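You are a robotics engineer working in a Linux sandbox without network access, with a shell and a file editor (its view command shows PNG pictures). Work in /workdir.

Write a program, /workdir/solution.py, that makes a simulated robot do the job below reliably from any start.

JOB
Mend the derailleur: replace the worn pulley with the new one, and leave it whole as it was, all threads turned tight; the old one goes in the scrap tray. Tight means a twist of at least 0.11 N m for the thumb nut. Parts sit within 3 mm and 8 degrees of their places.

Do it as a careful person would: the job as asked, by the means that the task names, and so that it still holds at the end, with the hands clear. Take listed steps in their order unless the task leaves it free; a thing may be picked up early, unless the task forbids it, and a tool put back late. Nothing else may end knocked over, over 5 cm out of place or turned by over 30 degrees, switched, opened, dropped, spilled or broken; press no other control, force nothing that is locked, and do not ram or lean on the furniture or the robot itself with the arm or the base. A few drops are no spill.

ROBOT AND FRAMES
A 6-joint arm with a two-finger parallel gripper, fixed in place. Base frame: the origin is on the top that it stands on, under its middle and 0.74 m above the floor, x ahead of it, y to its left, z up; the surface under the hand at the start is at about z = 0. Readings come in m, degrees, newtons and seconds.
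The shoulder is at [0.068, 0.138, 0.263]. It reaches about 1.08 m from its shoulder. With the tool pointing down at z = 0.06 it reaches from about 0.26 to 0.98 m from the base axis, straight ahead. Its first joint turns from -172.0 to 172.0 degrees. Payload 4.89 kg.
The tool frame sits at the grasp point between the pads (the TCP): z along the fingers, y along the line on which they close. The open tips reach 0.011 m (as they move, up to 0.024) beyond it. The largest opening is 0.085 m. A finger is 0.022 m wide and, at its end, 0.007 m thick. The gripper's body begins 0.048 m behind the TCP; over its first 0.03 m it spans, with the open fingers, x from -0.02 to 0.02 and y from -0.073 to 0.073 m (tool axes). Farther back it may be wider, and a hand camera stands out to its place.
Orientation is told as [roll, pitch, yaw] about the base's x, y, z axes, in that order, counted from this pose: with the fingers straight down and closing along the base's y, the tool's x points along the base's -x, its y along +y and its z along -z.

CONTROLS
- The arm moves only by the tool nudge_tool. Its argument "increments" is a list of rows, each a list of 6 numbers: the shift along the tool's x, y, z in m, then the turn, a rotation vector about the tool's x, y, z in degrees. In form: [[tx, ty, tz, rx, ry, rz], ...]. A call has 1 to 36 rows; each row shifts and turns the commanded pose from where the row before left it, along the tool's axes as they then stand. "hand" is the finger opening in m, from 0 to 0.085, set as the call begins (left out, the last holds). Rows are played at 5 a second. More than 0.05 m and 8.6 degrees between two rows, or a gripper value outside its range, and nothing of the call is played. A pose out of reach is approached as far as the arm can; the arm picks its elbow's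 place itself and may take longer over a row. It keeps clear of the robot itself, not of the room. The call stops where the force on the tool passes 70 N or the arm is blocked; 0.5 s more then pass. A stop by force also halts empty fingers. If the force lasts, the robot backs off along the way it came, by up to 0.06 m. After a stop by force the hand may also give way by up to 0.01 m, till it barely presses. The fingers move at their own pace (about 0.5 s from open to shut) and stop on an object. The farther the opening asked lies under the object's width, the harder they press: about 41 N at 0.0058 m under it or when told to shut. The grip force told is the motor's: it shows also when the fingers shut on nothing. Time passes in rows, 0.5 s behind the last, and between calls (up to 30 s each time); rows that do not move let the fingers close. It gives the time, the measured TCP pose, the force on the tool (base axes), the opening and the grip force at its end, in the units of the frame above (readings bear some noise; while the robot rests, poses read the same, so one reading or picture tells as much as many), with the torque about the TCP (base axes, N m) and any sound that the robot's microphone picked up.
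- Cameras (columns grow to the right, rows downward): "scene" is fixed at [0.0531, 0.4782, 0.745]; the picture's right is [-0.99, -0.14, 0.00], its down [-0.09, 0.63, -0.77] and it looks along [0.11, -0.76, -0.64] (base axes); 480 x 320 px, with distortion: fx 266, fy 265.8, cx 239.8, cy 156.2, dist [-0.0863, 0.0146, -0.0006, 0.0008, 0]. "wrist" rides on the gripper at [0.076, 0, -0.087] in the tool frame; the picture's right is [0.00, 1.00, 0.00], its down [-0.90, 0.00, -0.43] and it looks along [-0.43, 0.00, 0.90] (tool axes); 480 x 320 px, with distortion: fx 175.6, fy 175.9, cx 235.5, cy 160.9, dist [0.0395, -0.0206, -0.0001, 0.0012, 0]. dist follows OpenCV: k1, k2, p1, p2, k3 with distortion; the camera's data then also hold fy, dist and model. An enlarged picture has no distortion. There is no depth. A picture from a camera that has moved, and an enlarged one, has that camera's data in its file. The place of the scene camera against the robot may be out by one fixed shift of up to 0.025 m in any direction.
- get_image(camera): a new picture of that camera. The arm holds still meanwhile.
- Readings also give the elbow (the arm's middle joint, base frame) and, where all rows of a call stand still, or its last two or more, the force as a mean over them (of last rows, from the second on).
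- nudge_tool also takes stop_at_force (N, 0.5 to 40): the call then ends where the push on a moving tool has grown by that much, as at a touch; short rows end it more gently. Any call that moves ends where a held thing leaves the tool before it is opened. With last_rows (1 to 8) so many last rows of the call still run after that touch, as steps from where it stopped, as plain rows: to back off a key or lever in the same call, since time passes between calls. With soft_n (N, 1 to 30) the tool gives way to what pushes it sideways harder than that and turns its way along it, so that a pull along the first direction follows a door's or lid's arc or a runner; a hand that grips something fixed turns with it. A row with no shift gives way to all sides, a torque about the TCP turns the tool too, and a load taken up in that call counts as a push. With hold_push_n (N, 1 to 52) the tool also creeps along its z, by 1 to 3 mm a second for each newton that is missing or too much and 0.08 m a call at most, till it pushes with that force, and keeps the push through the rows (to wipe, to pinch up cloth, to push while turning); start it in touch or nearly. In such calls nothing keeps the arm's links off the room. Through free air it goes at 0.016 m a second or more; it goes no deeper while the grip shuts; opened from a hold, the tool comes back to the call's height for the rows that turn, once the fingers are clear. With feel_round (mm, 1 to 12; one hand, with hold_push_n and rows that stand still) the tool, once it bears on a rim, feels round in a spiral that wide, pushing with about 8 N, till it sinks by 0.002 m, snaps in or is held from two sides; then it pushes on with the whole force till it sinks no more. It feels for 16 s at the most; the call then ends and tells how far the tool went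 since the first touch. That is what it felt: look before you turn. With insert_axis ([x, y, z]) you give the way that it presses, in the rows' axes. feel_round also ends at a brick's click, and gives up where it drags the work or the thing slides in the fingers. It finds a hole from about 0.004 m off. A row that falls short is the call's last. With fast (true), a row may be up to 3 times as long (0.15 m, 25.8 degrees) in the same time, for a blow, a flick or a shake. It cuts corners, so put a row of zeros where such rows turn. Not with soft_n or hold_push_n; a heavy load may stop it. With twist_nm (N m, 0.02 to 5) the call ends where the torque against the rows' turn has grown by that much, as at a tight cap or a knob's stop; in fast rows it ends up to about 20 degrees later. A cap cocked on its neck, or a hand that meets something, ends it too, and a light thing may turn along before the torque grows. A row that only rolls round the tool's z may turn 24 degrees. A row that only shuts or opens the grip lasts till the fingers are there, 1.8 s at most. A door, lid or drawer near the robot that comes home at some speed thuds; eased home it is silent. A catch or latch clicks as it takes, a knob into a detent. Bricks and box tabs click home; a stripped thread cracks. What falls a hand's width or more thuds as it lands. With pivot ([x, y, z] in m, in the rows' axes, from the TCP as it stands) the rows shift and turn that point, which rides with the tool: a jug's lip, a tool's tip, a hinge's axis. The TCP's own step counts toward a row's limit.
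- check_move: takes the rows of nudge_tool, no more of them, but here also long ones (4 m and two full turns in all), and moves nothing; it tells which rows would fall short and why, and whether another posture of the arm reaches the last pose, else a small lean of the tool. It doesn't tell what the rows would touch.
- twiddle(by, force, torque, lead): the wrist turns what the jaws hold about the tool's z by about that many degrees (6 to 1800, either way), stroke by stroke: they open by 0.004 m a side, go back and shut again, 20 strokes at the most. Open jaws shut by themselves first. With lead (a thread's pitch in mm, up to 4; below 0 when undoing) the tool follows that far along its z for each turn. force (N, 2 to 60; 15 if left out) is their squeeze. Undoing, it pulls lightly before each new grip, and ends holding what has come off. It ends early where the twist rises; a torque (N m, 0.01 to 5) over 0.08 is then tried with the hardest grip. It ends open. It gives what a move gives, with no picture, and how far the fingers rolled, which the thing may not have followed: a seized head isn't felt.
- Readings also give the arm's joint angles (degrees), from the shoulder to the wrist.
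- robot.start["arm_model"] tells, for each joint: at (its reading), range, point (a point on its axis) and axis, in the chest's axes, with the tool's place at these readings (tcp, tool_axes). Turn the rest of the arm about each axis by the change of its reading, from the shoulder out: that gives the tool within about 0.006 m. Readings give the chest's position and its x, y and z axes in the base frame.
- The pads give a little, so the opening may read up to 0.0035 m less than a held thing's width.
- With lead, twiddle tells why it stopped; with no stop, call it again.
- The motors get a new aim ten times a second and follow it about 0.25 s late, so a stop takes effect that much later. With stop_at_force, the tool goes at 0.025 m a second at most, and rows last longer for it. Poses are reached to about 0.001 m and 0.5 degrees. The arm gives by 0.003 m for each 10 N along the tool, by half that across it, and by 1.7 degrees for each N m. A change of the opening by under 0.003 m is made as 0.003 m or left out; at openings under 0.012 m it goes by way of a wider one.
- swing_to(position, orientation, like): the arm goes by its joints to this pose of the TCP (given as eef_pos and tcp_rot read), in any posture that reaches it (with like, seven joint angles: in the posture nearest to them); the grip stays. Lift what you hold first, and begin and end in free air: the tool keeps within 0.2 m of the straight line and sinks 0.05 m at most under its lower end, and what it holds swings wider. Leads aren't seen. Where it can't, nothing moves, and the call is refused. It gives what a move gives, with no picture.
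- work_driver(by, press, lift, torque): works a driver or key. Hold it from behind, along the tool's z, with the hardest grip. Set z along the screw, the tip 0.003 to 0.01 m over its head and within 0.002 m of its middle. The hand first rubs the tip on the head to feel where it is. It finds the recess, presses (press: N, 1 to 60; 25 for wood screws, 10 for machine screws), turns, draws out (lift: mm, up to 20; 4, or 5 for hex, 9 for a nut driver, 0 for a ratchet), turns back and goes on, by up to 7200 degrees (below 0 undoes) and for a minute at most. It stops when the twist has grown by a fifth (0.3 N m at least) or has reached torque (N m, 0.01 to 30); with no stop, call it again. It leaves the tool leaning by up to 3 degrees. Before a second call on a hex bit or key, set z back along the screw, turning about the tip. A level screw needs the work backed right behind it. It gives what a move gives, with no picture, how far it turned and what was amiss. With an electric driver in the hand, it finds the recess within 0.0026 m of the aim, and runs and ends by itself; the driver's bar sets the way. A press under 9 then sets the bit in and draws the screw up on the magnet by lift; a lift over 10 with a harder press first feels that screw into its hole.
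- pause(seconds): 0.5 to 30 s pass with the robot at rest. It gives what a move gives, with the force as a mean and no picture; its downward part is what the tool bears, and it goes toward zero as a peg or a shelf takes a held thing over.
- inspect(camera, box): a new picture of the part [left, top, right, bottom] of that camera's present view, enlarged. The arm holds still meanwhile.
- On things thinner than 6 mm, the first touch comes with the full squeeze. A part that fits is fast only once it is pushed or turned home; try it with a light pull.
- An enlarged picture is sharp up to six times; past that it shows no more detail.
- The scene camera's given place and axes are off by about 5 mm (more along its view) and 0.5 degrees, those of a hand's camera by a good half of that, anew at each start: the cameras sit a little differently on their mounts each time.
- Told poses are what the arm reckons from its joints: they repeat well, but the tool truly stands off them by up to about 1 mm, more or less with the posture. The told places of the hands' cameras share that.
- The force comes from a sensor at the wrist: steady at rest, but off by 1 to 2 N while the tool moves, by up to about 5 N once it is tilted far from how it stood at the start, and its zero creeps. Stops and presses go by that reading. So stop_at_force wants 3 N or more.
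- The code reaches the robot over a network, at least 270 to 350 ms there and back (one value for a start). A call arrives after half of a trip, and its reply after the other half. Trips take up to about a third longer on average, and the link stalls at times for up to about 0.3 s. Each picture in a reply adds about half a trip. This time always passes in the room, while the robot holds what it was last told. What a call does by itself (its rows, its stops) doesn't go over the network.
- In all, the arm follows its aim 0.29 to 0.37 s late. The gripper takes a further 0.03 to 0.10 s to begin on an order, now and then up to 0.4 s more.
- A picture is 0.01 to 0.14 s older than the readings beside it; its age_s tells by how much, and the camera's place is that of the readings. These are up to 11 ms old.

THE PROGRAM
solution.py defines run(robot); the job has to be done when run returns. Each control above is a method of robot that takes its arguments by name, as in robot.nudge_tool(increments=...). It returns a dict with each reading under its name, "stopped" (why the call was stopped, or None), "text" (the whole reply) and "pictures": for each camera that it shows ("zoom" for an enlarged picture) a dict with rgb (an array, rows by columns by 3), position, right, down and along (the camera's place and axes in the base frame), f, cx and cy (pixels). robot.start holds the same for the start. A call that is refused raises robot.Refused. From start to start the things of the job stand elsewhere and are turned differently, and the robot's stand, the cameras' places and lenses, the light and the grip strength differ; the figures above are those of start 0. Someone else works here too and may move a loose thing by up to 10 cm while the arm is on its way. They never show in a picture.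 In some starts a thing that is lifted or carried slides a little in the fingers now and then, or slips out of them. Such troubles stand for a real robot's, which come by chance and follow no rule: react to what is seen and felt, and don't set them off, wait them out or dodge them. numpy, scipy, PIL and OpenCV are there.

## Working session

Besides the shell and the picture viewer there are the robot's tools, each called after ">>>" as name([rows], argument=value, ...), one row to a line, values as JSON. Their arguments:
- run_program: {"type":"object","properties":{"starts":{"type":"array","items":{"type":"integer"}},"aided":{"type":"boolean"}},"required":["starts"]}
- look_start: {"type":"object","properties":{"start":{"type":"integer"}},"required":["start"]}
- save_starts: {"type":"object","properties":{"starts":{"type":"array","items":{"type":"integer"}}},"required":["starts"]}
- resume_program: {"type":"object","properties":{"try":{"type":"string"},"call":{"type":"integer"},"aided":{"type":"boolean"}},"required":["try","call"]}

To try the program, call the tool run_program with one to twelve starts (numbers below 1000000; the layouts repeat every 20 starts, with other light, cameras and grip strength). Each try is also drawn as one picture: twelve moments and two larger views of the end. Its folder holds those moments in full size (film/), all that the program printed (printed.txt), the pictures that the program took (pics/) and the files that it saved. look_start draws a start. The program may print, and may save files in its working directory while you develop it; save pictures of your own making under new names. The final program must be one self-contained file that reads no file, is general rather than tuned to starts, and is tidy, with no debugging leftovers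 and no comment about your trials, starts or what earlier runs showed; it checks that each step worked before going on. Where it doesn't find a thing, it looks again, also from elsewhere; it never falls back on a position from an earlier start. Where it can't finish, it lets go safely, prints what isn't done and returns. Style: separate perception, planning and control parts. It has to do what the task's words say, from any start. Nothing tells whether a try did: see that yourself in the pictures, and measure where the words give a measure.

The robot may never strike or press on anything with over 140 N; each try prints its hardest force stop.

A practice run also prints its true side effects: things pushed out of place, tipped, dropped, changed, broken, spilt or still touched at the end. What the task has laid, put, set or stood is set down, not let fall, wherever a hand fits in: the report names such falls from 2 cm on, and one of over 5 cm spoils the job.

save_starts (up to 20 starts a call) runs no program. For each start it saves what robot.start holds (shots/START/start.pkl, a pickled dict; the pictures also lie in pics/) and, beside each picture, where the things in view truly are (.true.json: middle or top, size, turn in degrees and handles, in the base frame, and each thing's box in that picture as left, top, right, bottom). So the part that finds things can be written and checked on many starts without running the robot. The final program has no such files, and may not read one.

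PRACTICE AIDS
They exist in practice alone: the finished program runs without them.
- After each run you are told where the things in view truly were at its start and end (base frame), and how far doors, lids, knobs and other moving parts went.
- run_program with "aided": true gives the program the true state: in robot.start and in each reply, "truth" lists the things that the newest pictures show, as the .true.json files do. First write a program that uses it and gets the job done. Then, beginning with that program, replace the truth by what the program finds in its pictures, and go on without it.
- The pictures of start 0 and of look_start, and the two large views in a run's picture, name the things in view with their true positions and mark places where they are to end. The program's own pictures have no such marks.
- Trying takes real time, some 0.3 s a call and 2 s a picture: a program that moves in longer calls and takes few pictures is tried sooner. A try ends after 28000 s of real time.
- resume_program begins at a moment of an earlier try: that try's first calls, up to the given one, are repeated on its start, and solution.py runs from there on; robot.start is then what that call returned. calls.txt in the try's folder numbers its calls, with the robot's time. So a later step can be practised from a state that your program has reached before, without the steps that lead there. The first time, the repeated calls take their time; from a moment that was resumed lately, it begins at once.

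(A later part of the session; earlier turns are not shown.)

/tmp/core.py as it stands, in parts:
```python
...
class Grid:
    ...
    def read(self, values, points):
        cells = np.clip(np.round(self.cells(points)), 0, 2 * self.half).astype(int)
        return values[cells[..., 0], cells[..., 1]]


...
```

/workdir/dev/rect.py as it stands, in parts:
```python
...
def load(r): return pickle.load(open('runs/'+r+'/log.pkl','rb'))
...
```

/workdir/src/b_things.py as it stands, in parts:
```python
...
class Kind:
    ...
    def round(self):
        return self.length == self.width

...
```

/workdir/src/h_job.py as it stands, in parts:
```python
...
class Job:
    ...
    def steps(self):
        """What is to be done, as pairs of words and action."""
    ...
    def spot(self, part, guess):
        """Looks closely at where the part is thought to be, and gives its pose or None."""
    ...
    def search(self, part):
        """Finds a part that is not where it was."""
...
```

```bash
cd /workdir && cut -c1-230 runs/013_start200/steps.txt
```

```text
#1 t0 find_derailleur() -> None
 #5 t5 see_nuts(P[366.0, -89.0, 0.0] y0.0 t0.0) -> P[370.2, -91.3, 0.0] y0.2 t0.0
#6 t5 survey() -> None tray P[664.1, -71.6, 0.0] y-0.5 t0.1
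 #9 t10 sight_tray(, [550.1, -60.7, 0.0]) -> P[665.0, -72.4, 0.1] y0.6 t0.1
 #9 t10 sight_part(new pulley, , [550.1, -60.7, 0.0]) -> [P[546.6, 20.4, 12.0] y0.0 t0.0]
 #12 t15 sight_tray(, [419.9, 28.9, 0.0]) -> P[664.1, -71.6, 0.0] y-0.5 t0.1
 #12 t15 sight_part(new pulley, , [419.9, 28.9, 0.0]) -> [P[545.2, 21.8, 12.0] y0.0 t0.0]
#12 t15 measure_derailleur() -> None mount [-0.7, 0.5, 0.6, -2.1, 0.9, -0.1] P[369.4, -89.6, 0.0] y0.1 t0.0
#33 t36 move(first thumb nut, g) -> None
 #33 t36 take(first thumb nut) -> None
  #37 t42 spot(first thumb nut, P[403.4, -89.5, 52.0] y0.1 t0.0) -> P[403.3, -89.9, 52.2] y2.5 t0.2
  #40 t42 grip(first thumb nut, S[403.3, -89.9, 73.4] y-35.9 p0, 0.029) -> True
   #43 t50 see_hold() -> True hold [-0.2, -0.2, 21.7] world P[403.4, -89.9, 52.0] y2.5 t0.2 F[0.24, -0.28, 0.48] w0.0215 g38.2
  #44 t50 wind_off(first thumb nut) -> True
   #107 t199 lift() -> True
 #108 t201 park(first thumb nut) -> None
  #108 t201 set_down(first thumb nut, [403.2, -5.5, 0.0], 36.1) -> True
   #111 t204 see_hold() -> True hold [0.1, -0.2, 22.1] world P[403.1, -5.4, 41.7] y86.0 t0.2 F[-0.3, -0.2, -0.4] w0.0215 g38.4
   #116 t213 spot(first thumb nut, P[403.2, -5.6, 5.4] y86.0 t0.2) -> P[402.6, -5.8, 6.0] y86.1 t0.0
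#117 t213 move(second thumb nut, g) -> None
 #117 t213 take(second thumb nut) -> None
  #121 t217 spot(second thumb nut, P[335.4, -89.6, 52.0] y0.1 t0.0) -> P[335.3, -89.4, 52.1] y2.6 t0.1
  #124 t217 grip(second thumb nut, S[335.3, -89.4, 73.3] y-35.9 p0, 0.029) -> True
   #130 t229 see_hold() -> True hold [0.3, -0.1, 21.4] world P[335.4, -89.7, 52.2] y2.6 t0.2 F[-0.46, -0.58, 1.02] w0.0215 g37.8
  #131 t229 wind_off(second thumb nut) -> True
   #194 t378 lift() -> True
 #195 t380 park(second thumb nut) -> None
  #195 t380 set_down(second thumb nut, [347.7, 42.4, 0.0], 36.1) -> True
   #198 t383 see_hold() -> True hold [0.2, -0.1, 22.0] world P[347.7, 42.0, 41.3] y70.0 t0.2 F[0.2, -0.4, -0.7] w0.0215 g37.8
   #203 t392 spot(second thumb nut, P[348.1, 41.8, 5.5] y70.0 t0.2) -> P[348.0, 42.2, 6.0] y70.0 t0.0
#204 t392 move(cage plate, g) -> None
 #204 t392 take(cage plate) -> None
  #207 t396 spot(cage plate, P[369.4, -89.6, 49.0] y0.1 t0.0) -> P[369.3, -89.7, 48.5] y-0.2 t0.5
  #209 t396 grip(cage plate, S[369.3, -89.7, 71.0] y-0.2 p0, 0.019) -> True
   #212 t402 see_hold() -> True hold [-0.1, 0.2, 23.0] world P[369.4, -89.6, 48.2] y-0.3 t0.3 F[-0.23, 0.15, 0.45] w0.0059 g37.6
  #213 t402 lift() -> True
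 #214 t405 park(cage plate) -> None
  #214 t405 set_down(cage plate, [441.2, 54.4, 0.0], 0.03225) -> True
   #217 t409 see_hold() -> True hold [0.1, 0.1, 23.2] world P[441.2, 54.3, 42.3] y0.2 t0.6 F[-0.1, -0.1, -0.2] w0.0059 g37.6
   #222 t418 spot(cage plate, P[441.1, 54.4, 5.6] y0.2 t0.6) -> P[441.0, 54.2, 6.0] y0.1 t0.0
#223 t418 find_tray() -> None tray P[669.6, -71.2, -0.5] y0.1 t0.2
 #226 t423 sight_tray(, [664.1, -71.6, 0.0]) -> P[669.6, -71.2, -0.5] y0.1 t0.2
#226 t423 move(worn pulley, g) -> None
 #226 t423 take(worn pulley) -> None
  #229 t430 spot(worn pulley, P[403.4, -89.5, 38.0] y0.1 t0.0) -> P[403.2, -90.1, 38.2] y16.3 t0.1
  #231 t430 grip(worn pulley, S[403.2, -90.1, 55.6] y24.5 p0, 0.0615) -> True
   #234 t437 see_hold() -> True hold [0.0, -0.0, 17.5] world P[403.0, -90.0, 38.2] y16.5 t0.1 F[-0.18, 0.13, 0.64] w0.0488 g38.1
  #235 t437 lift() -> True
 #236 t440 scrap(worn pulley) -> None
  #236 t440 set_down(worn pulley, [669.6, -71.2, -0.5], 90.12) -> True
   #239 t445 see_hold() -> True hold [-0.9, -0.1, 18.0] world P[669.9, -70.7, 40.5] y81.9 t0.6 F[-0.1, -0.2, 0.2] w0.0488 g38.4
   #244 t454 spot(worn pulley, P[670.4, -70.9, 8.4] y81.9 t0.5) -> P[670.1, -70.6, 9.0] y82.0 t0.0
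  #245 t454 find_tray() -> None tray P[670.8, -71.5, -0.8] y0.1 t0.1
   #248 t457 sight_tray(, [669.6, -71.2, -0.5]) -> P[670.8, -71.5, -0.8] y0.1 t0.1
#248 t457 move(new pulley, g) -> None
 #248 t457 take(new pulley) -> None
  #251 t462 spot(new pulley, P[545.2, 21.8, 12.0] y0.0 t0.0) -> P[549.1, 23.7, 5.0] y24.0 t0.0
  #253 t462 grip(new pulley, S[549.1, 23.7, 22.4] y97.6 p0, 0.0615) -> True
   #256 t469 see_hold() -> True hold [-0.3, 0.0, 17.6] world P[549.0, 23.5, 5.0] y23.9 t0.3 F[-0.12, 0.12, 0.08] w0.0485 g38.3
  #257 t469 lift() -> True
 #258 t473 mount(new pulley) -> None
  #261 t478 see_hold() -> True hold [0.5, 0.3, 17.5] world P[402.3, -90.2, 67.9] y-73.6 t0.6 F[0.1, 0.1, -0.3] w0.0485 g38.2
  #262 t478 insert(new pulley, [403.4, -89.9, 38.0], 0.117) -> True
   #266 t487 see_hold() -> True hold [0.3, 0.2, 17.4] world P[403.3, -90.1, 38.3] y-73.6 t0.2 F[-0.4, 0.1, 0.6] w0.0485 g37.6
  #269 t490 spot(new pulley, P[403.3, -90.1, 38.3] y-73.6 t0.2) -> P[403.0, -90.3, 38.3] y-73.6 t0.2
#270 t490 move(cage plate, g) -> None
 #270 t490 take(cage plate) -> None
  #273 t495 spot(cage plate, P[441.0, 54.2, 6.0] y0.1 t0.0) -> P[440.9, 54.2, 6.0] y0.2 t0.0
  #275 t495 grip(cage plate, S[440.9, 54.2, 28.4] y0.2 p0, 0.019) -> True
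   #281 t505 see_hold() -> True hold [0.8, 0.1, 23.1] world P[440.9, 54.6, 5.4] y0.2 t0.3 F[-0.2, -0.12, 0.46] w0.0059 g37.3
  #282 t505 lift() -> True
 #283 t509 mount(cage plate) -> None
  #286 t513 see_hold() -> True hold [0.3, 0.0, 23.1] world P[369.8, -90.2, 69.7] y-0.3 t0.1 F[0.0, 0.3, -0.3] w0.0059 g37.2
  #287 t513 insert(cage plate, [369.4, -89.8, 49.0], -0.2659) -> True
   #291 t521 see_hold() -> True hold [0.3, 0.1, 22.6] world P[369.2, -89.6, 48.4] y-0.3 t0.4 F[0.0, -0.6, 2.2] w0.0059 g37.3
  #294 t524 spot(cage plate, P[369.2, -89.6, 48.4] y-0.3 t0.4) -> P[369.2, -89.7, 48.2] y-0.1 t0.4
#295 t524 move(second thumb nut, g) -> None
 #295 t524 take(second thumb nut) -> None
  #298 t529 spot(second thumb nut, P[348.0, 42.2, 6.0] y70.0 t0.0) -> P[347.9, 42.0, 6.0] y69.9 t0.0
  #300 t529 grip(second thumb nut, S[347.9, 42.0, 27.3] y-10.1 p0, 0.0346) -> True
   #306 t540 see_hold() -> True hold [-0.3, -0.0, 21.3] world P[348.0, 42.0, 5.9] y89.8 t0.2 F[-0.19, 0.1, 0.23] w0.0215 g38.5
  #307 t540 lift() -> True
 #308 t545 mount(second thumb nut) -> None
  #312 t548 see_hold() -> True hold [-0.6, 0.3, 21.3] world P[335.8, -89.3, 68.9] y136.1 t0.3 F[0.3, -0.1, -0.4] w0.0215 g38.5
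  #313 t548 insert(second thumb nut, [335.4, -89.7, 52.0], 36.12) -> True
   #315 t553 see_hold() -> True hold [-0.6, 0.0, 21.8] world P[335.7, -89.6, 56.6] y136.3 t0.2 F[-0.3, 0.2, -0.1] w0.0215 g38.0
  #316 t553 wind_on() -> None
   #378 t702 tighten(-35.88, -0.01) -> True
  #388 t717 spot(second thumb nut, P[334.8, -90.1, 52.0] y-0.0 t0.0) -> P[335.7, -89.8, 52.0] y-2.8 t0.1
#389 t717 move(first thumb nut, g) !! Trouble('the arm was stopped in row 1: the force on the tool passed its limit at 70 N (the readings are from after the stop); the commanded pose is now the measured one')
 #389 t717 take(first thumb nut) -> None
  #392 t721 spot(first thumb nut, P[402.6, -5.8, 6.0] y86.1 t0.0) -> P[402.5, -5.5, 6.0] y86.1 t0.0
  #394 t721 grip(first thumb nut, S[402.5, -5.5, 27.3] y26.1 p0, 0.0346) -> True
   #397 t728 see_hold() -> True hold [0.0, 0.1, 21.6] world P[402.7, -5.7, 5.9] y86.1 t0.1 F[0.37, -0.14, 0.24] w0.0215 g38.3
  #398 t728 lift() -> True
 #399 t732 mount(first thumb nut) !! Trouble('the arm was stopped in row 1: the force on the tool passed its limit at 70 N (the readings are from after the stop); the commanded pose is now the measured one')
  #403 t736 see_hold() -> True hold [-0.2, 0.3, 21.8] world P[403.5, -90.0, 68.5] y96.1 t0.3 F[0.2, 0.0, -0.1] w0.0215 g38.1
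  #404 t736 insert(first thumb nut, [403.4, -89.9, 52.0], 36.12) -> True
   #409 t744 see_hold() -> True hold [0.0, -0.1, 21.5] world P[403.4, -89.8, 56.9] y95.9 t0.1 F[0.0, 0.4, 1.1] w0.0215 g38.2
  #410 t744 wind_on() !! Trouble('the arm was stopped in row 1: the force on the tool passed its limit at 70 N (the readings are from after the stop); the commanded pose is now the measured one')
#451 t839 withdraw() -> None
cpu 10 s
```

View /workdir/runs/013_start200/film.png

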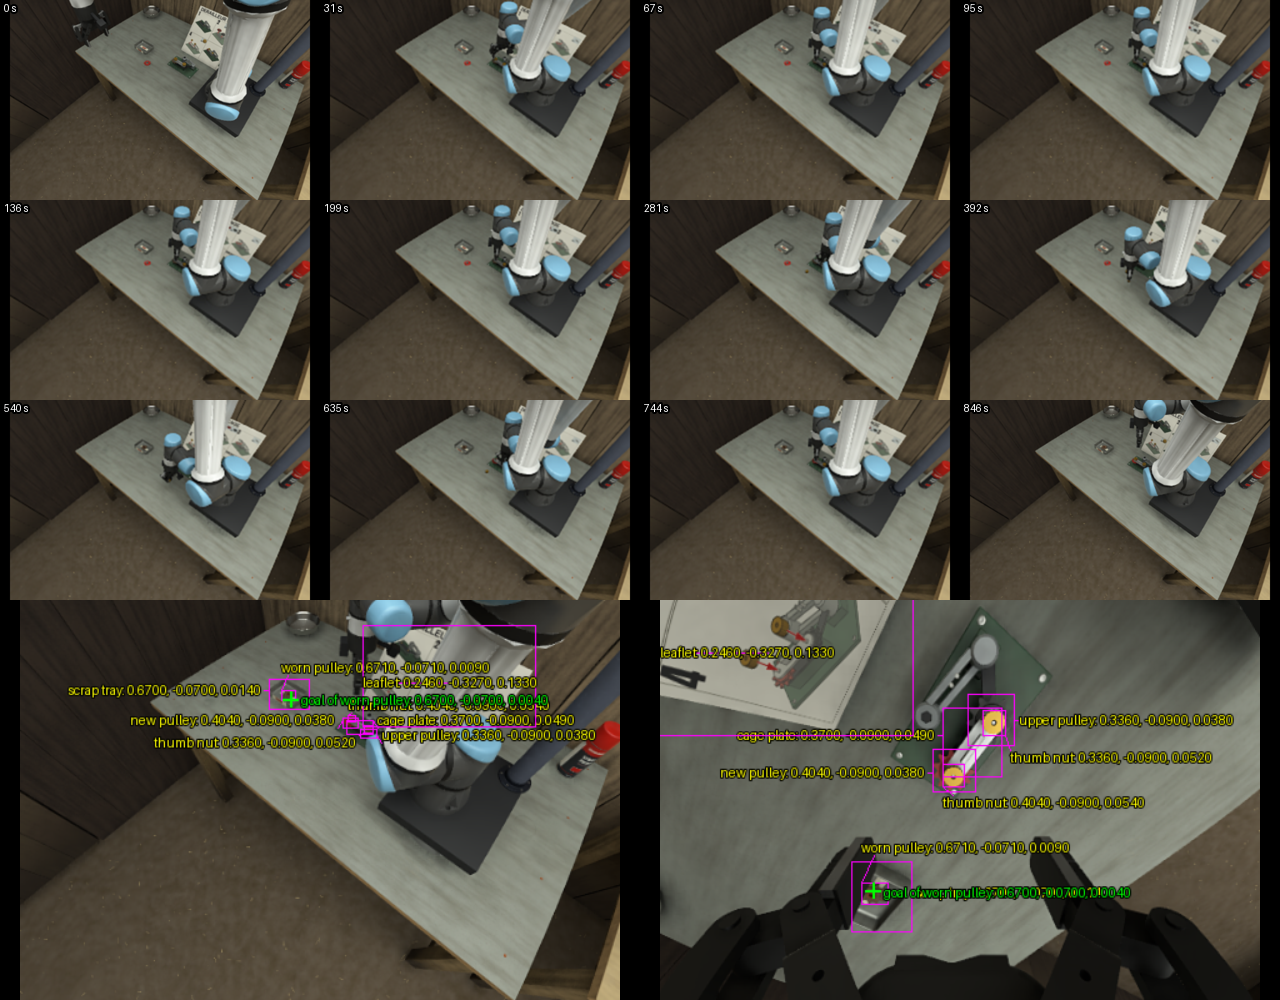

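```bash
cd /workdir && cat > dev/calls.py <<'E'
import sys,pickle,numpy as np
L=pickle.load(open('/workdir/runs/%s/log.pkl'%sys.argv[1],'rb'))
a,b=int(sys.argv[2]),int(sys.argv[3])
for i in range(a,min(b,len(L))):
    n,k,r=L[i]
    if n in('check_move',): continue
    if n!='nudge_tool': print(i,n,str(k)[:60]);continue
    rows=np.array(k['increments'])
    print(i,'t%.0f'%r['time_s'],'n%d'%len(rows),np.round(rows.sum(0)*[1e3,1e3,1e3,1,1,1],1).tolist(),{x:round(y,4) for x,y in k.items() if x!='increments'},'p',np.round(np.array(r['eef_pos'])*1e3,1).tolist(),'y',r['tcp_rot'][2],'F',r['wrist_force'],'T',r['wrist_torque'],'w',r['width'],'g',r['gripper_force'],(r['stopped'] or '')[:40],[ (x,r[x]) for x in r if 'sound' in x or 'heard' in x] or '')
E
python dev/calls.py 013_start200 404 456 | cut -c1-220
```

```text
404 t738 n2 [0.2, -0.2, 4.8, 0.0, 0.0, 0.0] {} p [403.3, -89.9, 85.9] y 35.9 F [0.2, 0.1, -0.4] T [0.01, 0.02, 0.01] w 0.0215 g 38.3  
405 t739 n1 [0.2, -0.3, 0.0, 0.0, 0.0, 0.0] {} p [403.4, -90.0, 86.0] y 35.9 F [0.2, 0.2, -0.2] T [-0.01, 0.02, 0.0] w 0.0215 g 38.2  
406 t741 n5 [0.0, 0.0, 8.8, 0.0, 0.0, 0.0] {'stop_at_force': 6} p [403.5, -90.5, 81.4] y 35.9 F [-0.2, 1.0, -0.8] T [0.05, -0.01, -0.01] w 0.0215 g 38.1 stopped in row 5: the force on the tool  
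407 t742 n1 [0.0, 0.2, 0.0, 0.0, 0.0, 0.0] {} p [403.6, -90.5, 81.5] y 35.9 F [-0.3, 1.0, -0.7] T [0.06, -0.01, -0.01] w 0.0215 g 38.5  
408 t744 n3 [0.0, 0.0, 4.4, 0.0, 0.0, 0.0] {'stop_at_force': 6} p [403.4, -89.7, 78.4] y 35.9 F [0.0, 0.4, 1.1] T [0.03, 0.0, 0.01] w 0.0215 g 38.2 stopped in row 3: the force on the tool  
409 inspect {'camera': 'wrist', 'box': [195, 164, 275, 218]}
412 t748 n5 [0.0, 0.0, 0.0, 0.0, 0.0, 72.0] {'hand': 0.018} p [403.3, -89.7, 78.3] y -35.7 F [1.0, 4.5, 0.4] T [0.05, 0.05, 0.02] w 0.0215 g 20.4  
413 t750 n5 [0.0, 0.0, 0.0, 0.0, 0.0, -72.0] {'hand': 0.029} p [403.4, -90.7, 78.1] y 36.2 F [0.0, 0.0, 0.1] T [0.0, 0.0, -0.03] w 0.0289 g 0.1  
414 t752 n5 [0.0, 0.0, 0.0, 0.0, 0.0, 72.0] {'hand': 0.018} p [403.0, -89.5, 78.1] y -35.6 F [-1.2, 3.2, 0.1] T [0.14, 0.14, 0.02] w 0.0215 g 18.6  
415 t755 n6 [0.0, 0.0, 0.5, 0.0, 0.0, -72.0] {'hand': 0.029} p [403.1, -90.5, 78.1] y 35.9 F [0.2, 0.0, -0.1] T [0.03, 0.02, 0.0] w 0.0289 g 0.0  
416 t758 n5 [0.0, 0.0, 0.0, 0.0, 0.0, 72.0] {'hand': 0.018} p [402.9, -89.6, 77.9] y -35.8 F [-1.9, 2.6, 0.7] T [0.08, 0.04, 0.02] w 0.0215 g 18.0  
417 t760 n5 [0.0, 0.0, 0.0, 0.0, 0.0, -72.0] {'hand': 0.029} p [403.1, -91.2, 77.7] y 36.0 F [0.2, -0.1, 0.2] T [0.03, 0.02, 0.0] w 0.0289 g 0.0  
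418 t762 n5 [0.0, 0.0, 0.0, 0.0, 0.0, 72.0] {'hand': 0.018} p [402.9, -89.5, 77.9] y -35.8 F [-1.3, 3.5, 1.8] T [0.15, 0.14, 0.05] w 0.0215 g 18.9  
419 t765 n5 [0.0, 0.0, 0.0, 0.0, 0.0, -72.0] {'hand': 0.029} p [403.6, -90.3, 77.9] y 36.1 F [0.2, 0.1, 0.1] T [0.0, 0.04, -0.01] w 0.0289 g 0.1  
420 t767 n5 [0.0, 0.0, 0.0, 0.0, 0.0, 72.0] {'hand': 0.018} p [403.5, -89.9, 77.7] y -35.7 F [0.7, 4.9, 0.6] T [0.1, 0.01, 0.01] w 0.0215 g 18.0  
421 t770 n6 [0.0, 0.0, 0.4, 0.0, 0.0, -72.0] {'hand': 0.029} p [403.5, -90.7, 77.3] y 35.9 F [0.3, -0.1, 0.1] T [0.04, 0.01, -0.01] w 0.0289 g 0.0  
422 t772 n5 [0.0, 0.0, 0.0, 0.0, 0.0, 72.0] {'hand': 0.018} p [403.3, -89.6, 77.3] y -35.6 F [-2.0, 3.0, 0.6] T [0.06, 0.0, 0.0] w 0.0215 g 18.5  
423 t774 n5 [0.0, 0.0, 0.0, 0.0, 0.0, -72.0] {'hand': 0.029} p [403.4, -91.2, 77.3] y 36.1 F [0.1, 0.1, 0.2] T [0.0, 0.02, 0.01] w 0.0289 g 0.1  
424 t776 n5 [0.0, 0.0, 0.0, 0.0, 0.0, 72.0] {'hand': 0.018} p [402.5, -89.1, 78.0] y -35.6 F [-0.9, 3.7, 1.2] T [0.09, 0.09, 0.05] w 0.0215 g 18.2  
425 t779 n5 [0.0, 0.0, 0.0, 0.0, 0.0, -72.0] {'hand': 0.029} p [403.9, -90.7, 77.7] y 36.0 F [0.0, -0.2, -0.2] T [0.03, 0.0, 0.0] w 0.0289 g 0.1  
426 t782 n5 [0.0, 0.0, 0.0, 0.0, 0.0, 72.0] {'hand': 0.018} p [403.3, -90.0, 77.4] y -35.9 F [0.2, 4.7, 0.3] T [0.2, 0.05, 0.02] w 0.0215 g 17.9  
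427 t784 n6 [0.0, 0.0, 0.5, 0.0, 0.0, -72.0] {'hand': 0.029} p [403.6, -91.1, 77.3] y 36.1 F [-0.1, -0.1, 0.2] T [0.04, -0.02, -0.01] w 0.0289 g 0.1  
428 t787 n5 [0.0, 0.0, 0.0, 0.0, 0.0, 72.0] {'hand': 0.018} p [402.9, -89.7, 77.8] y -35.8 F [-0.1, 4.7, 3.4] T [0.09, 0.04, 0.01] w 0.0215 g 18.3  
429 t789 n5 [0.0, 0.0, 0.0, 0.0, 0.0, -72.0] {'hand': 0.029} p [403.4, -90.8, 77.0] y 36.1 F [0.0, 0.0, -0.2] T [0.01, -0.01, -0.03] w 0.0289 g 0.1  
430 t792 n5 [0.0, 0.0, 0.0, 0.0, 0.0, 72.0] {'hand': 0.018} p [402.8, -89.4, 77.1] y -35.9 F [-1.8, 2.8, 1.1] T [0.09, 0.0, 0.01] w 0.0215 g 18.2  
431 t794 n5 [0.0, 0.0, 0.0, 0.0, 0.0, -72.0] {'hand': 0.029} p [403.2, -90.9, 77.1] y 36.2 F [-0.1, 0.1, 0.0] T [-0.01, -0.02, 0.01] w 0.0289 g 0.0  
432 t796 n5 [0.0, 0.0, 0.0, 0.0, 0.0, 72.0] {'hand': 0.018} p [402.9, -89.5, 77.4] y -35.6 F [-1.1, 3.3, 1.2] T [0.03, 0.05, 0.02] w 0.0215 g 18.4  
433 t798 n6 [0.0, 0.0, 0.5, 0.0, 0.0, -72.0] {'hand': 0.029} p [402.8, -90.8, 76.3] y 36.0 F [0.3, 0.2, 0.0] T [0.0, 0.04, -0.01] w 0.0289 g 0.1  
434 t800 n5 [0.0, 0.0, 0.0, 0.0, 0.0, 72.0] {'hand': 0.018} p [402.4, -89.4, 76.7] y -35.7 F [-1.0, 3.6, 1.0] T [0.05, 0.06, 0.02] w 0.0215 g 18.3  
435 t803 n5 [0.0, 0.0, 0.0, 0.0, 0.0, -72.0] {'hand': 0.029} p [403.4, -90.2, 76.7] y 36.1 F [0.0, 0.0, 0.1] T [0.03, -0.02, -0.01] w 0.0289 g 0.1  
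436 t805 n5 [0.0, 0.0, 0.0, 0.0, 0.0, 72.0] {'hand': 0.018} p [403.3, -89.7, 76.5] y -35.7 F [0.7, 4.8, 0.7] T [0.11, 0.01, 0.02] w 0.0215 g 18.5  
437 t808 n5 [0.0, 0.0, 0.0, 0.0, 0.0, -72.0] {'hand': 0.029} p [403.5, -90.7, 76.2] y 36.1 F [0.4, 0.0, 0.0] T [0.03, 0.05, 0.0] w 0.0289 g 0.0  
438 t810 n5 [0.0, 0.0, 0.0, 0.0, 0.0, 72.0] {'hand': 0.018} p [403.2, -89.7, 76.1] y -35.5 F [1.3, 5.6, 0.2] T [0.06, 0.01, 0.03] w 0.0215 g 18.8  
439 t813 n6 [0.0, 0.0, 0.5, 0.0, 0.0, -72.0] {'hand': 0.029} p [403.6, -90.8, 76.1] y 35.9 F [-0.1, 0.2, -0.2] T [-0.02, -0.01, 0.0] w 0.0289 g 0.0  
440 t816 n5 [0.0, 0.0, 0.0, 0.0, 0.0, 72.0] {'hand': 0.018} p [402.9, -89.6, 75.7] y -36.0 F [0.9, 4.6, 0.0] T [0.02, 0.02, -0.01] w 0.0215 g 18.2  
441 t819 n5 [0.0, 0.0, 0.0, 0.0, 0.0, -72.0] {'hand': 0.029} p [403.0, -90.6, 75.7] y 36.2 F [-0.2, -0.2, -0.3] T [0.05, -0.04, 0.02] w 0.0289 g 0.1  
442 t821 n5 [0.0, 0.0, 0.0, 0.0, 0.0, 72.0] {'hand': 0.018} p [403.0, -89.7, 75.8] y -35.6 F [-1.7, 3.5, 1.0] T [0.05, 0.02, 0.03] w 0.0215 g 18.0  
443 t824 n5 [0.0, 0.0, 0.0, 0.0, 0.0, -72.0] {'hand': 0.029} p [403.2, -90.7, 75.6] y 35.9 F [-0.1, 0.1, -0.1] T [0.0, -0.03, 0.01] w 0.0289 g 0.0  
444 t826 n5 [0.0, 0.0, 0.0, 0.0, 0.0, 72.0] {'hand': 0.018} p [402.8, -89.7, 76.0] y -35.7 F [0.5, 4.1, 0.4] T [0.15, -0.02, 0.03] w 0.0215 g 18.2  
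445 t829 n6 [0.0, 0.0, 0.5, 0.0, 0.0, -72.0] {'hand': 0.029} p [403.2, -90.7, 75.6] y 36.0 F [0.2, 0.2, -0.3] T [-0.01, 0.02, -0.02] w 0.0289 g 0.1  
446 t831 n5 [0.0, 0.0, 0.0, 0.0, 0.0, 72.0] {'hand': 0.018} p [402.8, -89.3, 75.4] y -35.7 F [-1.5, 3.2, 1.0] T [0.15, 0.06, 0.02] w 0.0215 g 18.3  
447 t833 n5 [0.0, 0.0, 0.0, 0.0, 0.0, -72.0] {'hand': 0.029} p [402.7, -90.8, 75.4] y 36.0 F [0.2, 0.2, 0.1] T [-0.03, 0.02, 0.01] w 0.0289 g 0.0  
448 t836 n5 [0.0, 0.0, 0.0, 0.0, 0.0, 72.0] {'hand': 0.018} p [403.2, -89.4, 74.9] y -35.8 F [-1.0, 3.4, -0.1] T [0.08, 0.03, 0.03] w 0.0215 g 18.2  
449 t838 n5 [0.0, 0.0, 0.0, 0.0, 0.0, -72.0] {'hand': 0.029} p [403.2, -91.2, 76.1] y 36.1 F [0.5, 0.2, 0.0] T [-0.01, 0.07, 0.0] w 0.0289 g 0.1  
450 t839 n5 [0.0, 0.0, 0.0, 0.0, 0.0, 72.0] {'hand': 0.018} p [402.6, -90.8, 77.7] y 36.0 F [0.3, 0.6, 2.9] T [0.08, 0.18, -0.06] w 0.0215 g 12.2 stopped in row 1: the force on the tool  
451 t842 n2 [0.0, 0.0, 0.0, 0.0, 0.0, 0.0] {'hand': 0.0326} p [402.6, -90.8, 78.0] y 36.0 F [0.2, -0.3, 0.1] T [0.07, 0.01, -0.02] w 0.0329 g 0.0  
452 t843 n2 [0.1, 0.0, -15.0, 0.3, 0.0, 0.0] {} p [402.4, -90.8, 91.6] y 36.0 F [0.2, 0.1, -0.3] T [0.01, 0.03, -0.02] w 0.0329 g 0.1  
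453 t844 n1 [0.0, 0.0, 0.0, 0.0, 0.0, 0.0] {} p [402.5, -90.8, 91.6] y 36.0 F [0.1, 0.2, -0.2] T [0.0, 0.01, -0.02] w 0.0329 g 0.1  
454 t846 n3 [0.6, 0.0, -107.3, 0.0, 0.0, 0.0] {'hand': 0.085} p [401.6, -90.9, 199.7] y 36.0 F [-0.2, 0.4, 0.3] T [-0.03, -0.03, -0.02] w 0.0851 g 0.0  
```

```bash
cd /workdir && python dev/calls.py 013_start200 366 390 | cut -c1-220; grep -v "see_hold\|spot(" runs/013_start201/steps.txt | cut -c1-150 | grep "wind\|tighten\|!!\|mount\|cpu"
```

```text
366 t675 n5 [0.0, 0.0, 0.0, 0.0, 0.0, 72.0] {'hand': 0.018} p [334.8, -89.2, 73.9] y -35.8 F [-1.6, 3.8, 0.1] T [0.05, 0.09, 0.01] w 0.0215 g 18.7  
367 t677 n5 [0.0, 0.0, 0.0, 0.0, 0.0, -72.0] {'hand': 0.029} p [335.2, -91.0, 74.9] y 36.2 F [0.4, 0.0, 0.1] T [0.02, 0.06, -0.02] w 0.0289 g 0.0  
368 t680 n5 [0.0, 0.0, 0.0, 0.0, 0.0, 72.0] {'hand': 0.018} p [334.6, -89.3, 74.4] y -35.7 F [-0.7, 3.9, 0.0] T [0.03, 0.03, 0.02] w 0.0215 g 18.6  
369 t682 n6 [0.0, 0.0, 0.5, 0.0, 0.0, -72.0] {'hand': 0.029} p [335.3, -90.3, 74.3] y 36.2 F [0.3, 0.0, 0.0] T [0.04, 0.03, -0.04] w 0.0289 g 0.1  
370 t684 n5 [0.0, 0.0, 0.0, 0.0, 0.0, 72.0] {'hand': 0.018} p [335.3, -89.4, 74.0] y -35.9 F [1.6, 5.2, 0.4] T [0.06, 0.07, 0.03] w 0.0215 g 18.6  
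371 t688 n5 [0.0, 0.0, 0.0, 0.0, 0.0, -72.0] {'hand': 0.029} p [335.3, -90.5, 74.0] y 36.2 F [0.4, -0.1, 0.0] T [0.03, 0.05, -0.02] w 0.0289 g 0.0  
372 t690 n5 [0.0, 0.0, 0.0, 0.0, 0.0, 72.0] {'hand': 0.018} p [335.0, -89.5, 73.7] y -36.2 F [0.6, 4.6, 1.3] T [0.09, 0.04, 0.03] w 0.0215 g 17.8  
373 t693 n5 [0.0, 0.0, 0.0, 0.0, 0.0, -72.0] {'hand': 0.029} p [335.3, -90.8, 73.3] y 36.1 F [0.1, -0.3, 0.0] T [0.07, 0.0, -0.01] w 0.0289 g 0.0  
374 t695 n5 [0.0, 0.0, 0.0, 0.0, 0.0, 72.0] {'hand': 0.018} p [335.1, -89.4, 73.3] y -35.8 F [-2.3, 3.2, 0.5] T [0.1, 0.04, 0.02] w 0.0215 g 18.8  
375 t698 n6 [0.0, 0.0, 0.5, 0.0, 0.0, -72.0] {'hand': 0.029} p [334.9, -90.9, 73.1] y 36.1 F [0.2, -0.2, 0.0] T [0.05, 0.03, -0.02] w 0.0289 g 0.1  
376 t700 n5 [0.0, 0.0, 0.0, 0.0, 0.0, 72.0] {'hand': 0.018} p [335.7, -90.0, 73.2] y -35.5 F [0.7, 2.1, 0.9] T [0.08, -0.01, 0.12] w 0.0215 g 17.8  
377 t702 n5 [0.0, 0.0, 0.0, 0.0, 0.0, -72.0] {'hand': 0.029} p [334.8, -90.1, 72.9] y 36.3 F [0.6, -0.2, 0.2] T [0.04, 0.08, -0.01] w 0.0289 g 0.1  
378 t705 n2 [0.0, 0.0, 0.0, 0.0, 0.0, 5.0] {'hand': 0.0136} p [334.9, -90.2, 73.1] y 31.3 F [0.0, 0.3, 1.4] T [0.03, 0.06, 0.15] w 0.0215 g 38.3  
379 t706 n1 [0.0, 0.0, 0.0, 0.0, 0.0, 0.0] {} p [334.9, -90.2, 73.1] y 31.3 F [0.7, -0.4, 0.3] T [0.0, 0.05, 0.17] w 0.0215 g 38.1  
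380 t707 n1 [0.0, 0.0, 0.0, 0.0, 0.0, 0.0] {} p [334.9, -90.2, 73.1] y 31.3 F [0.5, -0.2, 0.3] T [-0.02, 0.02, 0.13] w 0.0215 g 38.6  
381 t708 n1 [0.0, 0.0, 0.0, 0.0, 0.0, 0.0] {} p [334.9, -90.2, 73.1] y 31.3 F [0.4, -0.2, 0.2] T [0.0, 0.02, 0.13] w 0.0215 g 38.0  
382 t710 n2 [0.0, 0.0, 0.0, 0.0, 0.0, 5.0] {'hand': 0.0136} p [334.8, -90.2, 73.1] y 26.5 F [0.1, 0.2, 0.6] T [0.03, 0.06, 0.19] w 0.0215 g 38.0  
383 t711 n1 [0.0, 0.0, 0.0, 0.0, 0.0, 0.0] {} p [334.8, -90.1, 73.1] y 26.5 F [0.4, -0.1, -0.1] T [0.0, 0.05, 0.18] w 0.0215 g 37.8  
384 t712 n1 [0.0, 0.0, 0.0, 0.0, 0.0, 0.0] {} p [334.8, -90.1, 73.1] y 26.5 F [0.6, -0.1, 0.0] T [-0.01, 0.04, 0.18] w 0.0215 g 38.2  
385 t714 n1 [0.0, 0.0, 0.0, 0.0, 0.0, 0.0] {} p [334.8, -90.1, 73.1] y 26.5 F [-0.2, 0.5, 1.3] T [0.03, 0.07, 0.14] w 0.0215 g 37.8  
386 t715 n2 [0.0, 0.0, 0.0, 0.0, 0.0, 0.0] {'hand': 0.0326} p [334.9, -90.2, 73.1] y 25.9 F [0.6, 0.0, 0.0] T [0.03, 0.08, 0.0] w 0.0326 g 0.2  
387 t717 n1 [0.0, 0.0, -14.9, 0.0, 0.0, 0.0] {} p [334.8, -90.5, 88.5] y 25.9 F [0.0, -0.2, 0.0] T [0.06, 0.01, -0.02] w 0.0326 g 0.0  
388 inspect {'camera': 'wrist', 'box': [194, 153, 275, 208]}
#12 t15 measure_derailleur() -> None mount [-1.1, -0.8, 0.5, 0.7, 0.3, 0.2] P[419.4, -90.2, 0.0] y0.1 t0.0
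  #44 t49 wind_off(first thumb nut) -> True
  #130 t225 wind_off(second thumb nut) -> True
 #260 t467 mount(new pulley) -> None
 #280 t496 mount(cage plate) -> None
 #303 t528 mount(second thumb nut) -> None
  #311 t536 wind_on() -> None
   #373 t686 tighten(-35.94, -0.01806) -> True
 #390 t711 mount(first thumb nut) -> None
  #398 t719 wind_on() -> None
   #416 t760 tighten(-35.94, -0.01222) -> False
   #479 t852 tighten(-35.94, -0.01583) -> False
   #538 t933 tighten(-35.94, -0.01538) -> False
   #599 t1019 tighten(-35.94, -0.01467) -> False
   #658 t1100 tighten(-35.94, -0.01438) -> False
   #719 t1186 tighten(-35.94, -0.015) -> False
   #780 t1272 tighten(-35.94, -0.0155) -> False
   #843 t1363 tighten(-35.94, -0.01435) -> False
   #902 t1444 tighten(-35.94, -0.01417) -> True
cpu 13 s
```

```bash
cd /workdir && python dev/calls.py 013_start201 392 486 | cut -c1-200 | sed 's/0.0, 0.0, 0.0, 0.0, 0.0, //' | awk 'NR<34 || NR>78'; python dev/calls.py 013_start201 890 915 | cut -c1-200 | sed 's/0.0, 0.0, 0.0, 0.0, 0.0, //'
```

```text
393 t714 n5 [45.0, -71.5, -27.0, 0.0, 0.0, -6.7] {} p [452.9, -90.6, 90.4] y 36.0 F [-0.3, -0.2, -0.2] T [0.02, -0.02, -0.03] w 0.0216 g 38.0  
394 inspect {'camera': 'wrist', 'box': [196, 164, 276, 218]}
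395 t717 n3 [0.5, -0.3, 5.2, 0.0, 0.0, 0.0] {} p [452.7, -91.0, 85.4] y 36.0 F [0.4, 0.1, 0.5] T [0.01, 0.05, -0.01] w 0.0216 g 38.9  
396 t719 n5 [0.0, 0.0, 8.8, 0.0, 0.0, 0.0] {'stop_at_force': 6} p [452.8, -90.7, 78.4] y 36.0 F [0.1, 0.3, 0.5] T [0.02, 0.03, -0.01] w 0.0216 g 38.9 stopped in row 5: the force on the tool  
397 inspect {'camera': 'wrist', 'box': [197, 165, 277, 218]}
400 t722 n5 [72.0] {'hand': 0.018} p [453.0, -89.6, 78.2] y -36.1 F [1.9, 3.8, 0.1] T [0.0, 0.13, 0.01] w 0.0216 g 20.4  
401 t724 n5 [-72.0] {'hand': 0.029} p [452.7, -90.7, 78.1] y 36.3 F [-0.3, 0.1, 0.0] T [0.01, -0.05, 0.0] w 0.0287 g 0.0  
402 t727 n5 [72.0] {'hand': 0.018} p [452.7, -89.5, 78.0] y -35.9 F [1.2, 4.1, 0.8] T [0.23, 0.02, 0.02] w 0.0216 g 22.6  
403 t730 n6 [0.0, 0.0, 0.5, 0.0, 0.0, -72.0] {'hand': 0.029} p [452.4, -90.9, 78.1] y 36.1 F [0.7, 0.6, 0.4] T [-0.07, 0.11, -0.01] w 0.0287 g 0.0  
404 t732 n5 [72.0] {'hand': 0.018} p [452.5, -89.4, 77.9] y -36.1 F [1.7, 4.9, 1.1] T [0.09, 0.09, 0.02] w 0.0216 g 18.7  
405 t734 n5 [-72.0] {'hand': 0.029} p [452.2, -91.1, 77.9] y 36.3 F [-0.3, -0.2, 0.4] T [0.05, -0.04, -0.03] w 0.0287 g 0.1  
406 t737 n5 [72.0] {'hand': 0.018} p [452.4, -89.3, 77.8] y -36.1 F [-1.9, 5.1, 1.9] T [0.11, 0.03, 0.03] w 0.0216 g 19.1  
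407 t740 n5 [-72.0] {'hand': 0.029} p [452.1, -90.7, 77.7] y 36.3 F [-0.2, 0.1, 1.1] T [-0.01, -0.03, -0.01] w 0.0287 g 0.0  
408 t742 n5 [72.0] {'hand': 0.018} p [452.2, -89.4, 77.8] y -35.9 F [-1.3, 4.6, 1.6] T [0.08, 0.15, 0.01] w 0.0216 g 18.4  
409 t745 n6 [0.0, 0.0, 0.4, 0.0, 0.0, -72.0] {'hand': 0.029} p [452.6, -91.1, 77.7] y 36.3 F [0.8, 0.2, 0.4] T [-0.01, 0.1, -0.03] w 0.0287 g 0.0  
410 t747 n5 [72.0] {'hand': 0.018} p [452.6, -89.5, 77.7] y -35.7 F [1.6, 4.4, 0.6] T [0.05, 0.06, 0.04] w 0.0216 g 19.0  
411 t750 n5 [-72.0] {'hand': 0.029} p [452.2, -90.9, 77.6] y 36.0 F [-0.1, -0.3, 0.2] T [0.05, -0.01, -0.01] w 0.0287 g 0.1  
412 t752 n5 [72.0] {'hand': 0.018} p [452.5, -89.4, 77.9] y -35.6 F [-0.7, 5.8, 1.2] T [0.01, 0.15, 0.03] w 0.0216 g 18.0  
413 t754 n5 [-72.0] {'hand': 0.029} p [452.5, -91.2, 77.4] y 35.9 F [0.5, 0.6, 0.3] T [-0.07, 0.09, -0.01] w 0.0287 g 0.0  
414 t757 n5 [72.0] {'hand': 0.018} p [452.5, -89.4, 77.7] y -36.0 F [2.1, 5.2, 0.6] T [-0.06, 0.09, 0.06] w 0.0216 g 18.0  
415 t760 n6 [0.0, 0.0, 0.5, 0.0, 0.0, -72.0] {'hand': 0.029} p [452.2, -91.1, 77.6] y 36.2 F [0.0, 0.2, 0.1] T [-0.01, -0.01, -0.01] w 0.0287 g 0.1  
416 t762 n2 [5.0] {'hand': 0.0136} p [452.3, -91.0, 78.0] y 31.0 F [-0.6, 0.5, 2.9] T [0.04, 0.02, -0.01] w 0.0216 g 38.0  
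417 t763 n1 [0.0] {} p [452.3, -91.0, 78.0] y 31.0 F [-0.6, 0.5, 2.9] T [0.02, 0.04, -0.01] w 0.0216 g 38.2  
418 t764 n1 [0.0] {} p [452.3, -91.0, 78.0] y 31.0 F [-0.7, 0.5, 2.9] T [0.03, 0.02, -0.01] w 0.0216 g 38.2  
419 t766 n1 [0.0] {} p [452.3, -91.0, 78.0] y 31.0 F [-0.5, 0.7, 3.0] T [0.0, 0.04, -0.01] w 0.0216 g 37.4  
420 t767 n2 [5.0] {'hand': 0.0136} p [452.3, -90.9, 78.0] y 26.0 F [-0.2, 1.2, 3.4] T [-0.08, 0.08, 0.0] w 0.0216 g 38.3  
421 t768 n1 [0.0] {} p [452.3, -90.9, 78.0] y 26.0 F [-0.5, 1.3, 3.4] T [-0.11, 0.05, 0.0] w 0.0216 g 38.0  
422 t770 n1 [0.0] {} p [452.3, -90.9, 78.0] y 26.0 F [-0.2, 1.3, 3.3] T [-0.1, 0.09, 0.0] w 0.0216 g 38.4  
423 t771 n1 [0.0] {} p [452.3, -90.9, 78.0] y 26.0 F [-0.2, 1.3, 3.2] T [-0.1, 0.08, -0.01] w 0.0216 g 37.9  
424 t772 n2 [5.0] {'hand': 0.0136} p [452.2, -90.8, 77.9] y 21.3 F [-0.6, 0.1, 3.4] T [0.11, 0.02, 0.0] w 0.0216 g 38.1  
425 t774 n1 [0.0] {} p [452.2, -90.8, 77.9] y 21.2 F [-0.5, 0.4, 3.4] T [0.05, 0.04, -0.01] w 0.0216 g 37.6  
426 t775 n1 [0.0] {} p [452.2, -90.8, 77.9] y 21.2 F [-0.1, 0.3, 3.5] T [0.09, 0.09, -0.01] w 0.0216 g 37.6  
427 t776 n1 [0.0] {} p [452.2, -90.8, 77.9] y 21.2 F [-0.5, -0.1, 3.1] T [0.13, 0.04, -0.01] w 0.0216 g 37.6  
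473 t839 n5 [72.0] {'hand': 0.018} p [452.6, -89.4, 77.9] y -35.8 F [-1.9, 5.5, 3.7] T [-0.02, 0.04, 0.03] w 0.0216 g 21.1  
474 t842 n5 [-72.0] {'hand': 0.029} p [452.8, -91.2, 76.9] y 36.2 F [0.6, -0.1, 0.0] T [0.03, 0.1, -0.02] w 0.0287 g 0.0  
475 t844 n5 [72.0] {'hand': 0.018} p [452.6, -89.4, 77.8] y -35.6 F [0.7, 4.7, 3.7] T [0.07, 0.06, 0.03] w 0.0216 g 18.4  
476 t846 n5 [-72.0] {'hand': 0.029} p [452.0, -90.8, 76.9] y 36.0 F [0.3, 0.8, 0.2] T [-0.08, 0.05, -0.03] w 0.0287 g 0.0  
477 t849 n5 [72.0] {'hand': 0.018} p [452.6, -89.5, 77.7] y -36.0 F [1.8, 3.9, 2.0] T [0.1, 0.08, 0.08] w 0.0216 g 18.8  
478 t852 n6 [0.0, 0.0, 0.5, 0.0, 0.0, -72.0] {'hand': 0.029} p [452.1, -90.9, 76.4] y 36.1 F [0.4, 0.1, 0.5] T [0.0, 0.06, -0.03] w 0.0287 g 0.0  
479 t854 n2 [5.0] {'hand': 0.0136} p [452.0, -91.0, 77.5] y 31.1 F [-0.3, 0.7, 3.9] T [0.09, 0.3, 0.08] w 0.0216 g 38.1  
480 t855 n1 [0.0] {} p [452.0, -91.0, 77.5] y 31.1 F [-0.5, 1.1, 4.0] T [0.03, 0.3, 0.06] w 0.0216 g 38.0  
481 t856 n1 [0.0] {} p [452.0, -91.0, 77.5] y 31.1 F [-0.6, 0.7, 4.0] T [0.07, 0.27, 0.05] w 0.0216 g 37.7  
482 t858 n1 [0.0] {} p [452.0, -91.0, 77.5] y 31.1 F [-0.5, 0.6, 4.0] T [0.1, 0.28, 0.05] w 0.0216 g 37.7  
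483 t859 n2 [5.0] {'hand': 0.0136} p [451.8, -90.8, 77.4] y 26.0 F [-0.6, 0.3, 3.5] T [0.1, 0.09, 0.0] w 0.0216 g 37.9  
484 t860 n1 [0.0] {} p [451.8, -90.9, 77.4] y 26.0 F [-0.8, 0.1, 3.3] T [0.14, 0.08, 0.01] w 0.0216 g 38.2  
485 t862 n1 [0.0] {} p [451.8, -90.9, 77.4] y 26.0 F [-1.0, -0.3, 3.1] T [0.21, 0.05, 0.0] w 0.0216 g 38.0  
890 t1427 n1 [0.0] {} p [452.6, -89.6, 74.7] y -23.8 F [0.8, 4.5, -0.1] T [-0.07, -0.06, 0.0] w 0.0216 g 37.5  
891 t1428 n2 [5.0] {'hand': 0.0136} p [452.5, -89.5, 75.0] y -28.9 F [1.7, 4.2, 0.6] T [-0.17, -0.1, 0.01] w 0.0216 g 37.9  
892 t1429 n1 [0.0] {} p [452.5, -89.5, 75.0] y -28.9 F [1.5, 4.4, 0.6] T [-0.21, -0.1, 0.0] w 0.0216 g 37.6  
893 t1431 n1 [0.0] {} p [452.5, -89.5, 75.0] y -28.9 F [0.8, 3.7, 0.5] T [-0.03, -0.14, 0.0] w 0.0216 g 38.2  
894 t1432 n1 [0.0] {} p [452.5, -89.5, 75.0] y -28.9 F [1.0, 4.0, 0.6] T [-0.09, -0.13, 0.0] w 0.0216 g 38.2  
895 t1433 n2 [5.0] {'hand': 0.0136} p [452.6, -89.4, 75.0] y -33.8 F [1.9, 3.8, 0.7] T [-0.11, -0.02, 0.06] w 0.0216 g 38.1  
896 t1434 n1 [0.0] {} p [452.6, -89.4, 75.0] y -33.9 F [1.8, 3.8, 0.6] T [-0.06, -0.04, 0.03] w 0.0216 g 38.2  
897 t1436 n1 [0.0] {} p [452.6, -89.4, 75.0] y -33.9 F [1.8, 3.2, 0.7] T [-0.05, -0.01, 0.03] w 0.0216 g 38.0  
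898 t1437 n1 [0.0] {} p [452.6, -89.4, 75.0] y -33.9 F [1.5, 3.7, 1.0] T [-0.08, -0.04, 0.03] w 0.0216 g 37.9  
899 t1439 n4 [-70.2] {'hand': 0.029} p [452.2, -90.9, 74.8] y 36.3 F [-0.7, -0.6, 0.5] T [0.11, -0.1, 0.0] w 0.0287 g 0.0  
900 t1441 n5 [72.0] {'hand': 0.018} p [452.9, -89.6, 75.0] y -35.9 F [1.4, 2.9, 1.4] T [0.09, -0.11, 0.13] w 0.0216 g 19.0  
901 t1444 n6 [0.0, 0.0, 0.5, 0.0, 0.0, -72.0] {'hand': 0.029} p [452.7, -90.6, 74.8] y 36.2 F [-0.5, 0.3, 0.6] T [-0.03, -0.06, -0.01] w 0.0287 g 0.0  
902 t1446 n2 [5.0] {'hand': 0.0136} p [452.9, -90.5, 74.9] y 31.8 F [-1.1, 0.7, 1.1] T [-0.12, -0.11, 0.19] w 0.0216 g 37.6  
903 t1448 n1 [0.0] {} p [452.9, -90.5, 74.9] y 31.8 F [-1.3, 0.5, 0.8] T [-0.07, -0.12, 0.16] w 0.0216 g 37.2  
904 t1449 n1 [0.0] {} p [452.9, -90.5, 74.9] y 31.6 F [-0.9, 0.3, 0.9] T [-0.07, -0.1, 0.19] w 0.0216 g 37.9  
905 t1450 n1 [0.0] {} p [452.9, -90.5, 74.9] y 31.6 F [-0.9, 0.5, 1.0] T [-0.1, -0.09, 0.18] w 0.0216 g 37.7  
906 t1452 n2 [0.0] {'hand': 0.0326} p [452.8, -90.5, 74.9] y 31.1 F [-1.1, 0.7, 1.1] T [-0.1, -0.14, -0.01] w 0.0325 g 0.1  
907 t1453 n1 [0.0, 0.0, -13.9, 0.0, 0.0, 0.0] {} p [452.5, -91.2, 88.5] y 31.1 F [-0.6, 0.6, 0.3] T [-0.05, -0.07, -0.03] w 0.0325 g 0.1  
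908 inspect {'camera': 'wrist', 'box': [197, 153, 278, 207]}
910 t1458 n10 [-165.6, -54.3, -51.5, 0.0, 0.0, 0.0] {'hand': 0.085} p [622.5, -51.7, 139.9] y 31.1 F [-0.5, -0.2, 0.5] T [0.02, -0.07, -0.02] w 0.0852 g 0.2  
911 get_image {'camera': 'wrist'}
912 inspect {'camera': 'wrist', 'box': [191, 90, 283, 151]}
913 t1462 n1 [0.0] {} p [622.5, -51.8, 140.0] y 31.1 F [-0.8, 0.1, 0.4] T [-0.02, -0.1, -0.02] w 0.0852 g 0.0  
914 t1463 n2 [0.0, 0.0, -60.0, 0.0, 0.0, 0.0] {'hand': 0.085} p [621.6, -51.3, 199.8] y 31.1 F [-0.9, 0.5, 0.6] T [-0.05, -0.12, -0.02] w 0.0852 g 0.1  
```

```bash
cd /workdir && cat > dev/brief.py <<'E'
import sys,glob,re
# prints the lines of a trace that tell of anything out of the usual
for pat in sys.argv[1:]:
  for d in sorted(glob.glob('/workdir/runs/'+pat)):
    try: L=open(d+'/steps.txt').read().split('\n')
    except Exception: continue
    out=[]
    for l in L:
        s=l.strip()
        odd='!!' in s or '-> False' in s or ' search(' in s or (' spot(' in s and s.endswith('None')) or 'Error' in s
        m=re.search(r'see_hold\(\) -> True hold \[(.*?), (.*?), (.*?)\] world .* t([\d.]+) F',s)
        if m and (abs(float(m[1]))>1.5 or float(m[4])>2.5 or not(16<float(m[3])<24.5)): odd=True
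        m=re.search(r'spot\(.*?P\[(.*?), (.*?), .*-> P\[(.*?), (.*?), .* t([\d.]+)$',s)
        if m and (abs(float(m[1])-float(m[3]))+abs(float(m[2])-float(m[4]))>14 or float(m[5])>3): odd=True
        if odd: out.append('   '+l[:190])
    print(d.split('/')[-1],[l for l in L if 'withdraw' in l][-1:],L[-2]);print('\n'.join(out[:14])) if out else None
E
python dev/brief.py '013*'; grep -n "stroke\|hand=" dev/aided.py | head -12
```

```text
013_start200 ['#451 t839 withdraw() -> None'] cpu 10 s
   #389 t717 move(first thumb nut, g) !! Trouble('the arm was stopped in row 1: the force on the tool passed its limit at 70 N (the readings are from after the stop); the commanded pose is now 
    #399 t732 mount(first thumb nut) !! Trouble('the arm was stopped in row 1: the force on the tool passed its limit at 70 N (the readings are from after the stop); the commanded pose is now t
     #410 t744 wind_on() !! Trouble('the arm was stopped in row 1: the force on the tool passed its limit at 70 N (the readings are from after the stop); the commanded pose is now the measured 
013_start201 ['#913 t1458 withdraw() -> None'] cpu 13 s
      #416 t760 tighten(-35.94, -0.01222) -> False
      #479 t852 tighten(-35.94, -0.01583) -> False
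      #538 t933 tighten(-35.94, -0.01538) -> False
      #599 t1019 tighten(-35.94, -0.01467) -> False
      #658 t1100 tighten(-35.94, -0.01438) -> False
      #719 t1186 tighten(-35.94, -0.015) -> False
      #780 t1272 tighten(-35.94, -0.0155) -> False
      #843 t1363 tighten(-35.94, -0.01435) -> False
013_start202 ['#601 t975 withdraw() -> None'] cpu 12 s
     #433 t713 spot(first thumb nut, P[653.8, -105.6, 6.0] y75.1 t0.0) -> None
     #434 t713 search(first thumb nut) -> None
      #527 t882 tighten(-35.8, 0.01355) -> False
31:    def stroke(s,deg,hand,dz=0,**kw):
36:        return s.play(rows,hand=hand,**kw)
74:        a.go(lead=1,hand=w);a.go([*P[:2],0.095]);a.snap('left_'+name,[*P[:2],0.005],3)
77:            a.go([*P[:2],0.10],R,hand=wo);a.snap('wide_'+name);t=near(name,P);P=np.array(t['centre'])
81:            a.go(lead=2,hand=wc);a.sh('gripped',name);a.snap('grip_'+name,P,6 if name=='thumb nut' else 2.5)
86:        a.go(studs[k]+0.095*up,down(yaw-36),hand=0.029);a.go(studs[k]+0.0728*up,step=0.005,stop_at_force=6)
88:            a.stroke(72,0.0 if i==0 else 0.016)
94:            a.stroke(-72,0.029,dz=0.0003 if 12<i<28 else 0)
98:    a.go(c+0.10*up,R,hand=0.02);a.snap('plate_on',c+0.05*up,2.5)
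102:    a.go(c+0.0715*up,step=0.005,stop_at_force=6);a.go(lead=2,hand=0.0);a.sh('plate grip','cage plate');a.snap('plate_grip',c+0.046*up-0.01*u,2.5);a.snap('plate_grip6',studs[1]+0.046*up,6)
105:    a.go(studs[0]+0.10*up,R,hand=0.06);a.snap('worn_on',studs[0]+0.04*up,4);a.snap('worn_wide',c+0.04*up,2)
106:    a.go(studs[0]+0.0545*up,step=0.005,stop_at_force=6);a.sh('at worn');a.go(lead=2,hand=0.042);a.sh('worn grip','worn pulley');a.snap('worn_grip',studs[0]+0.04*up,3)
```

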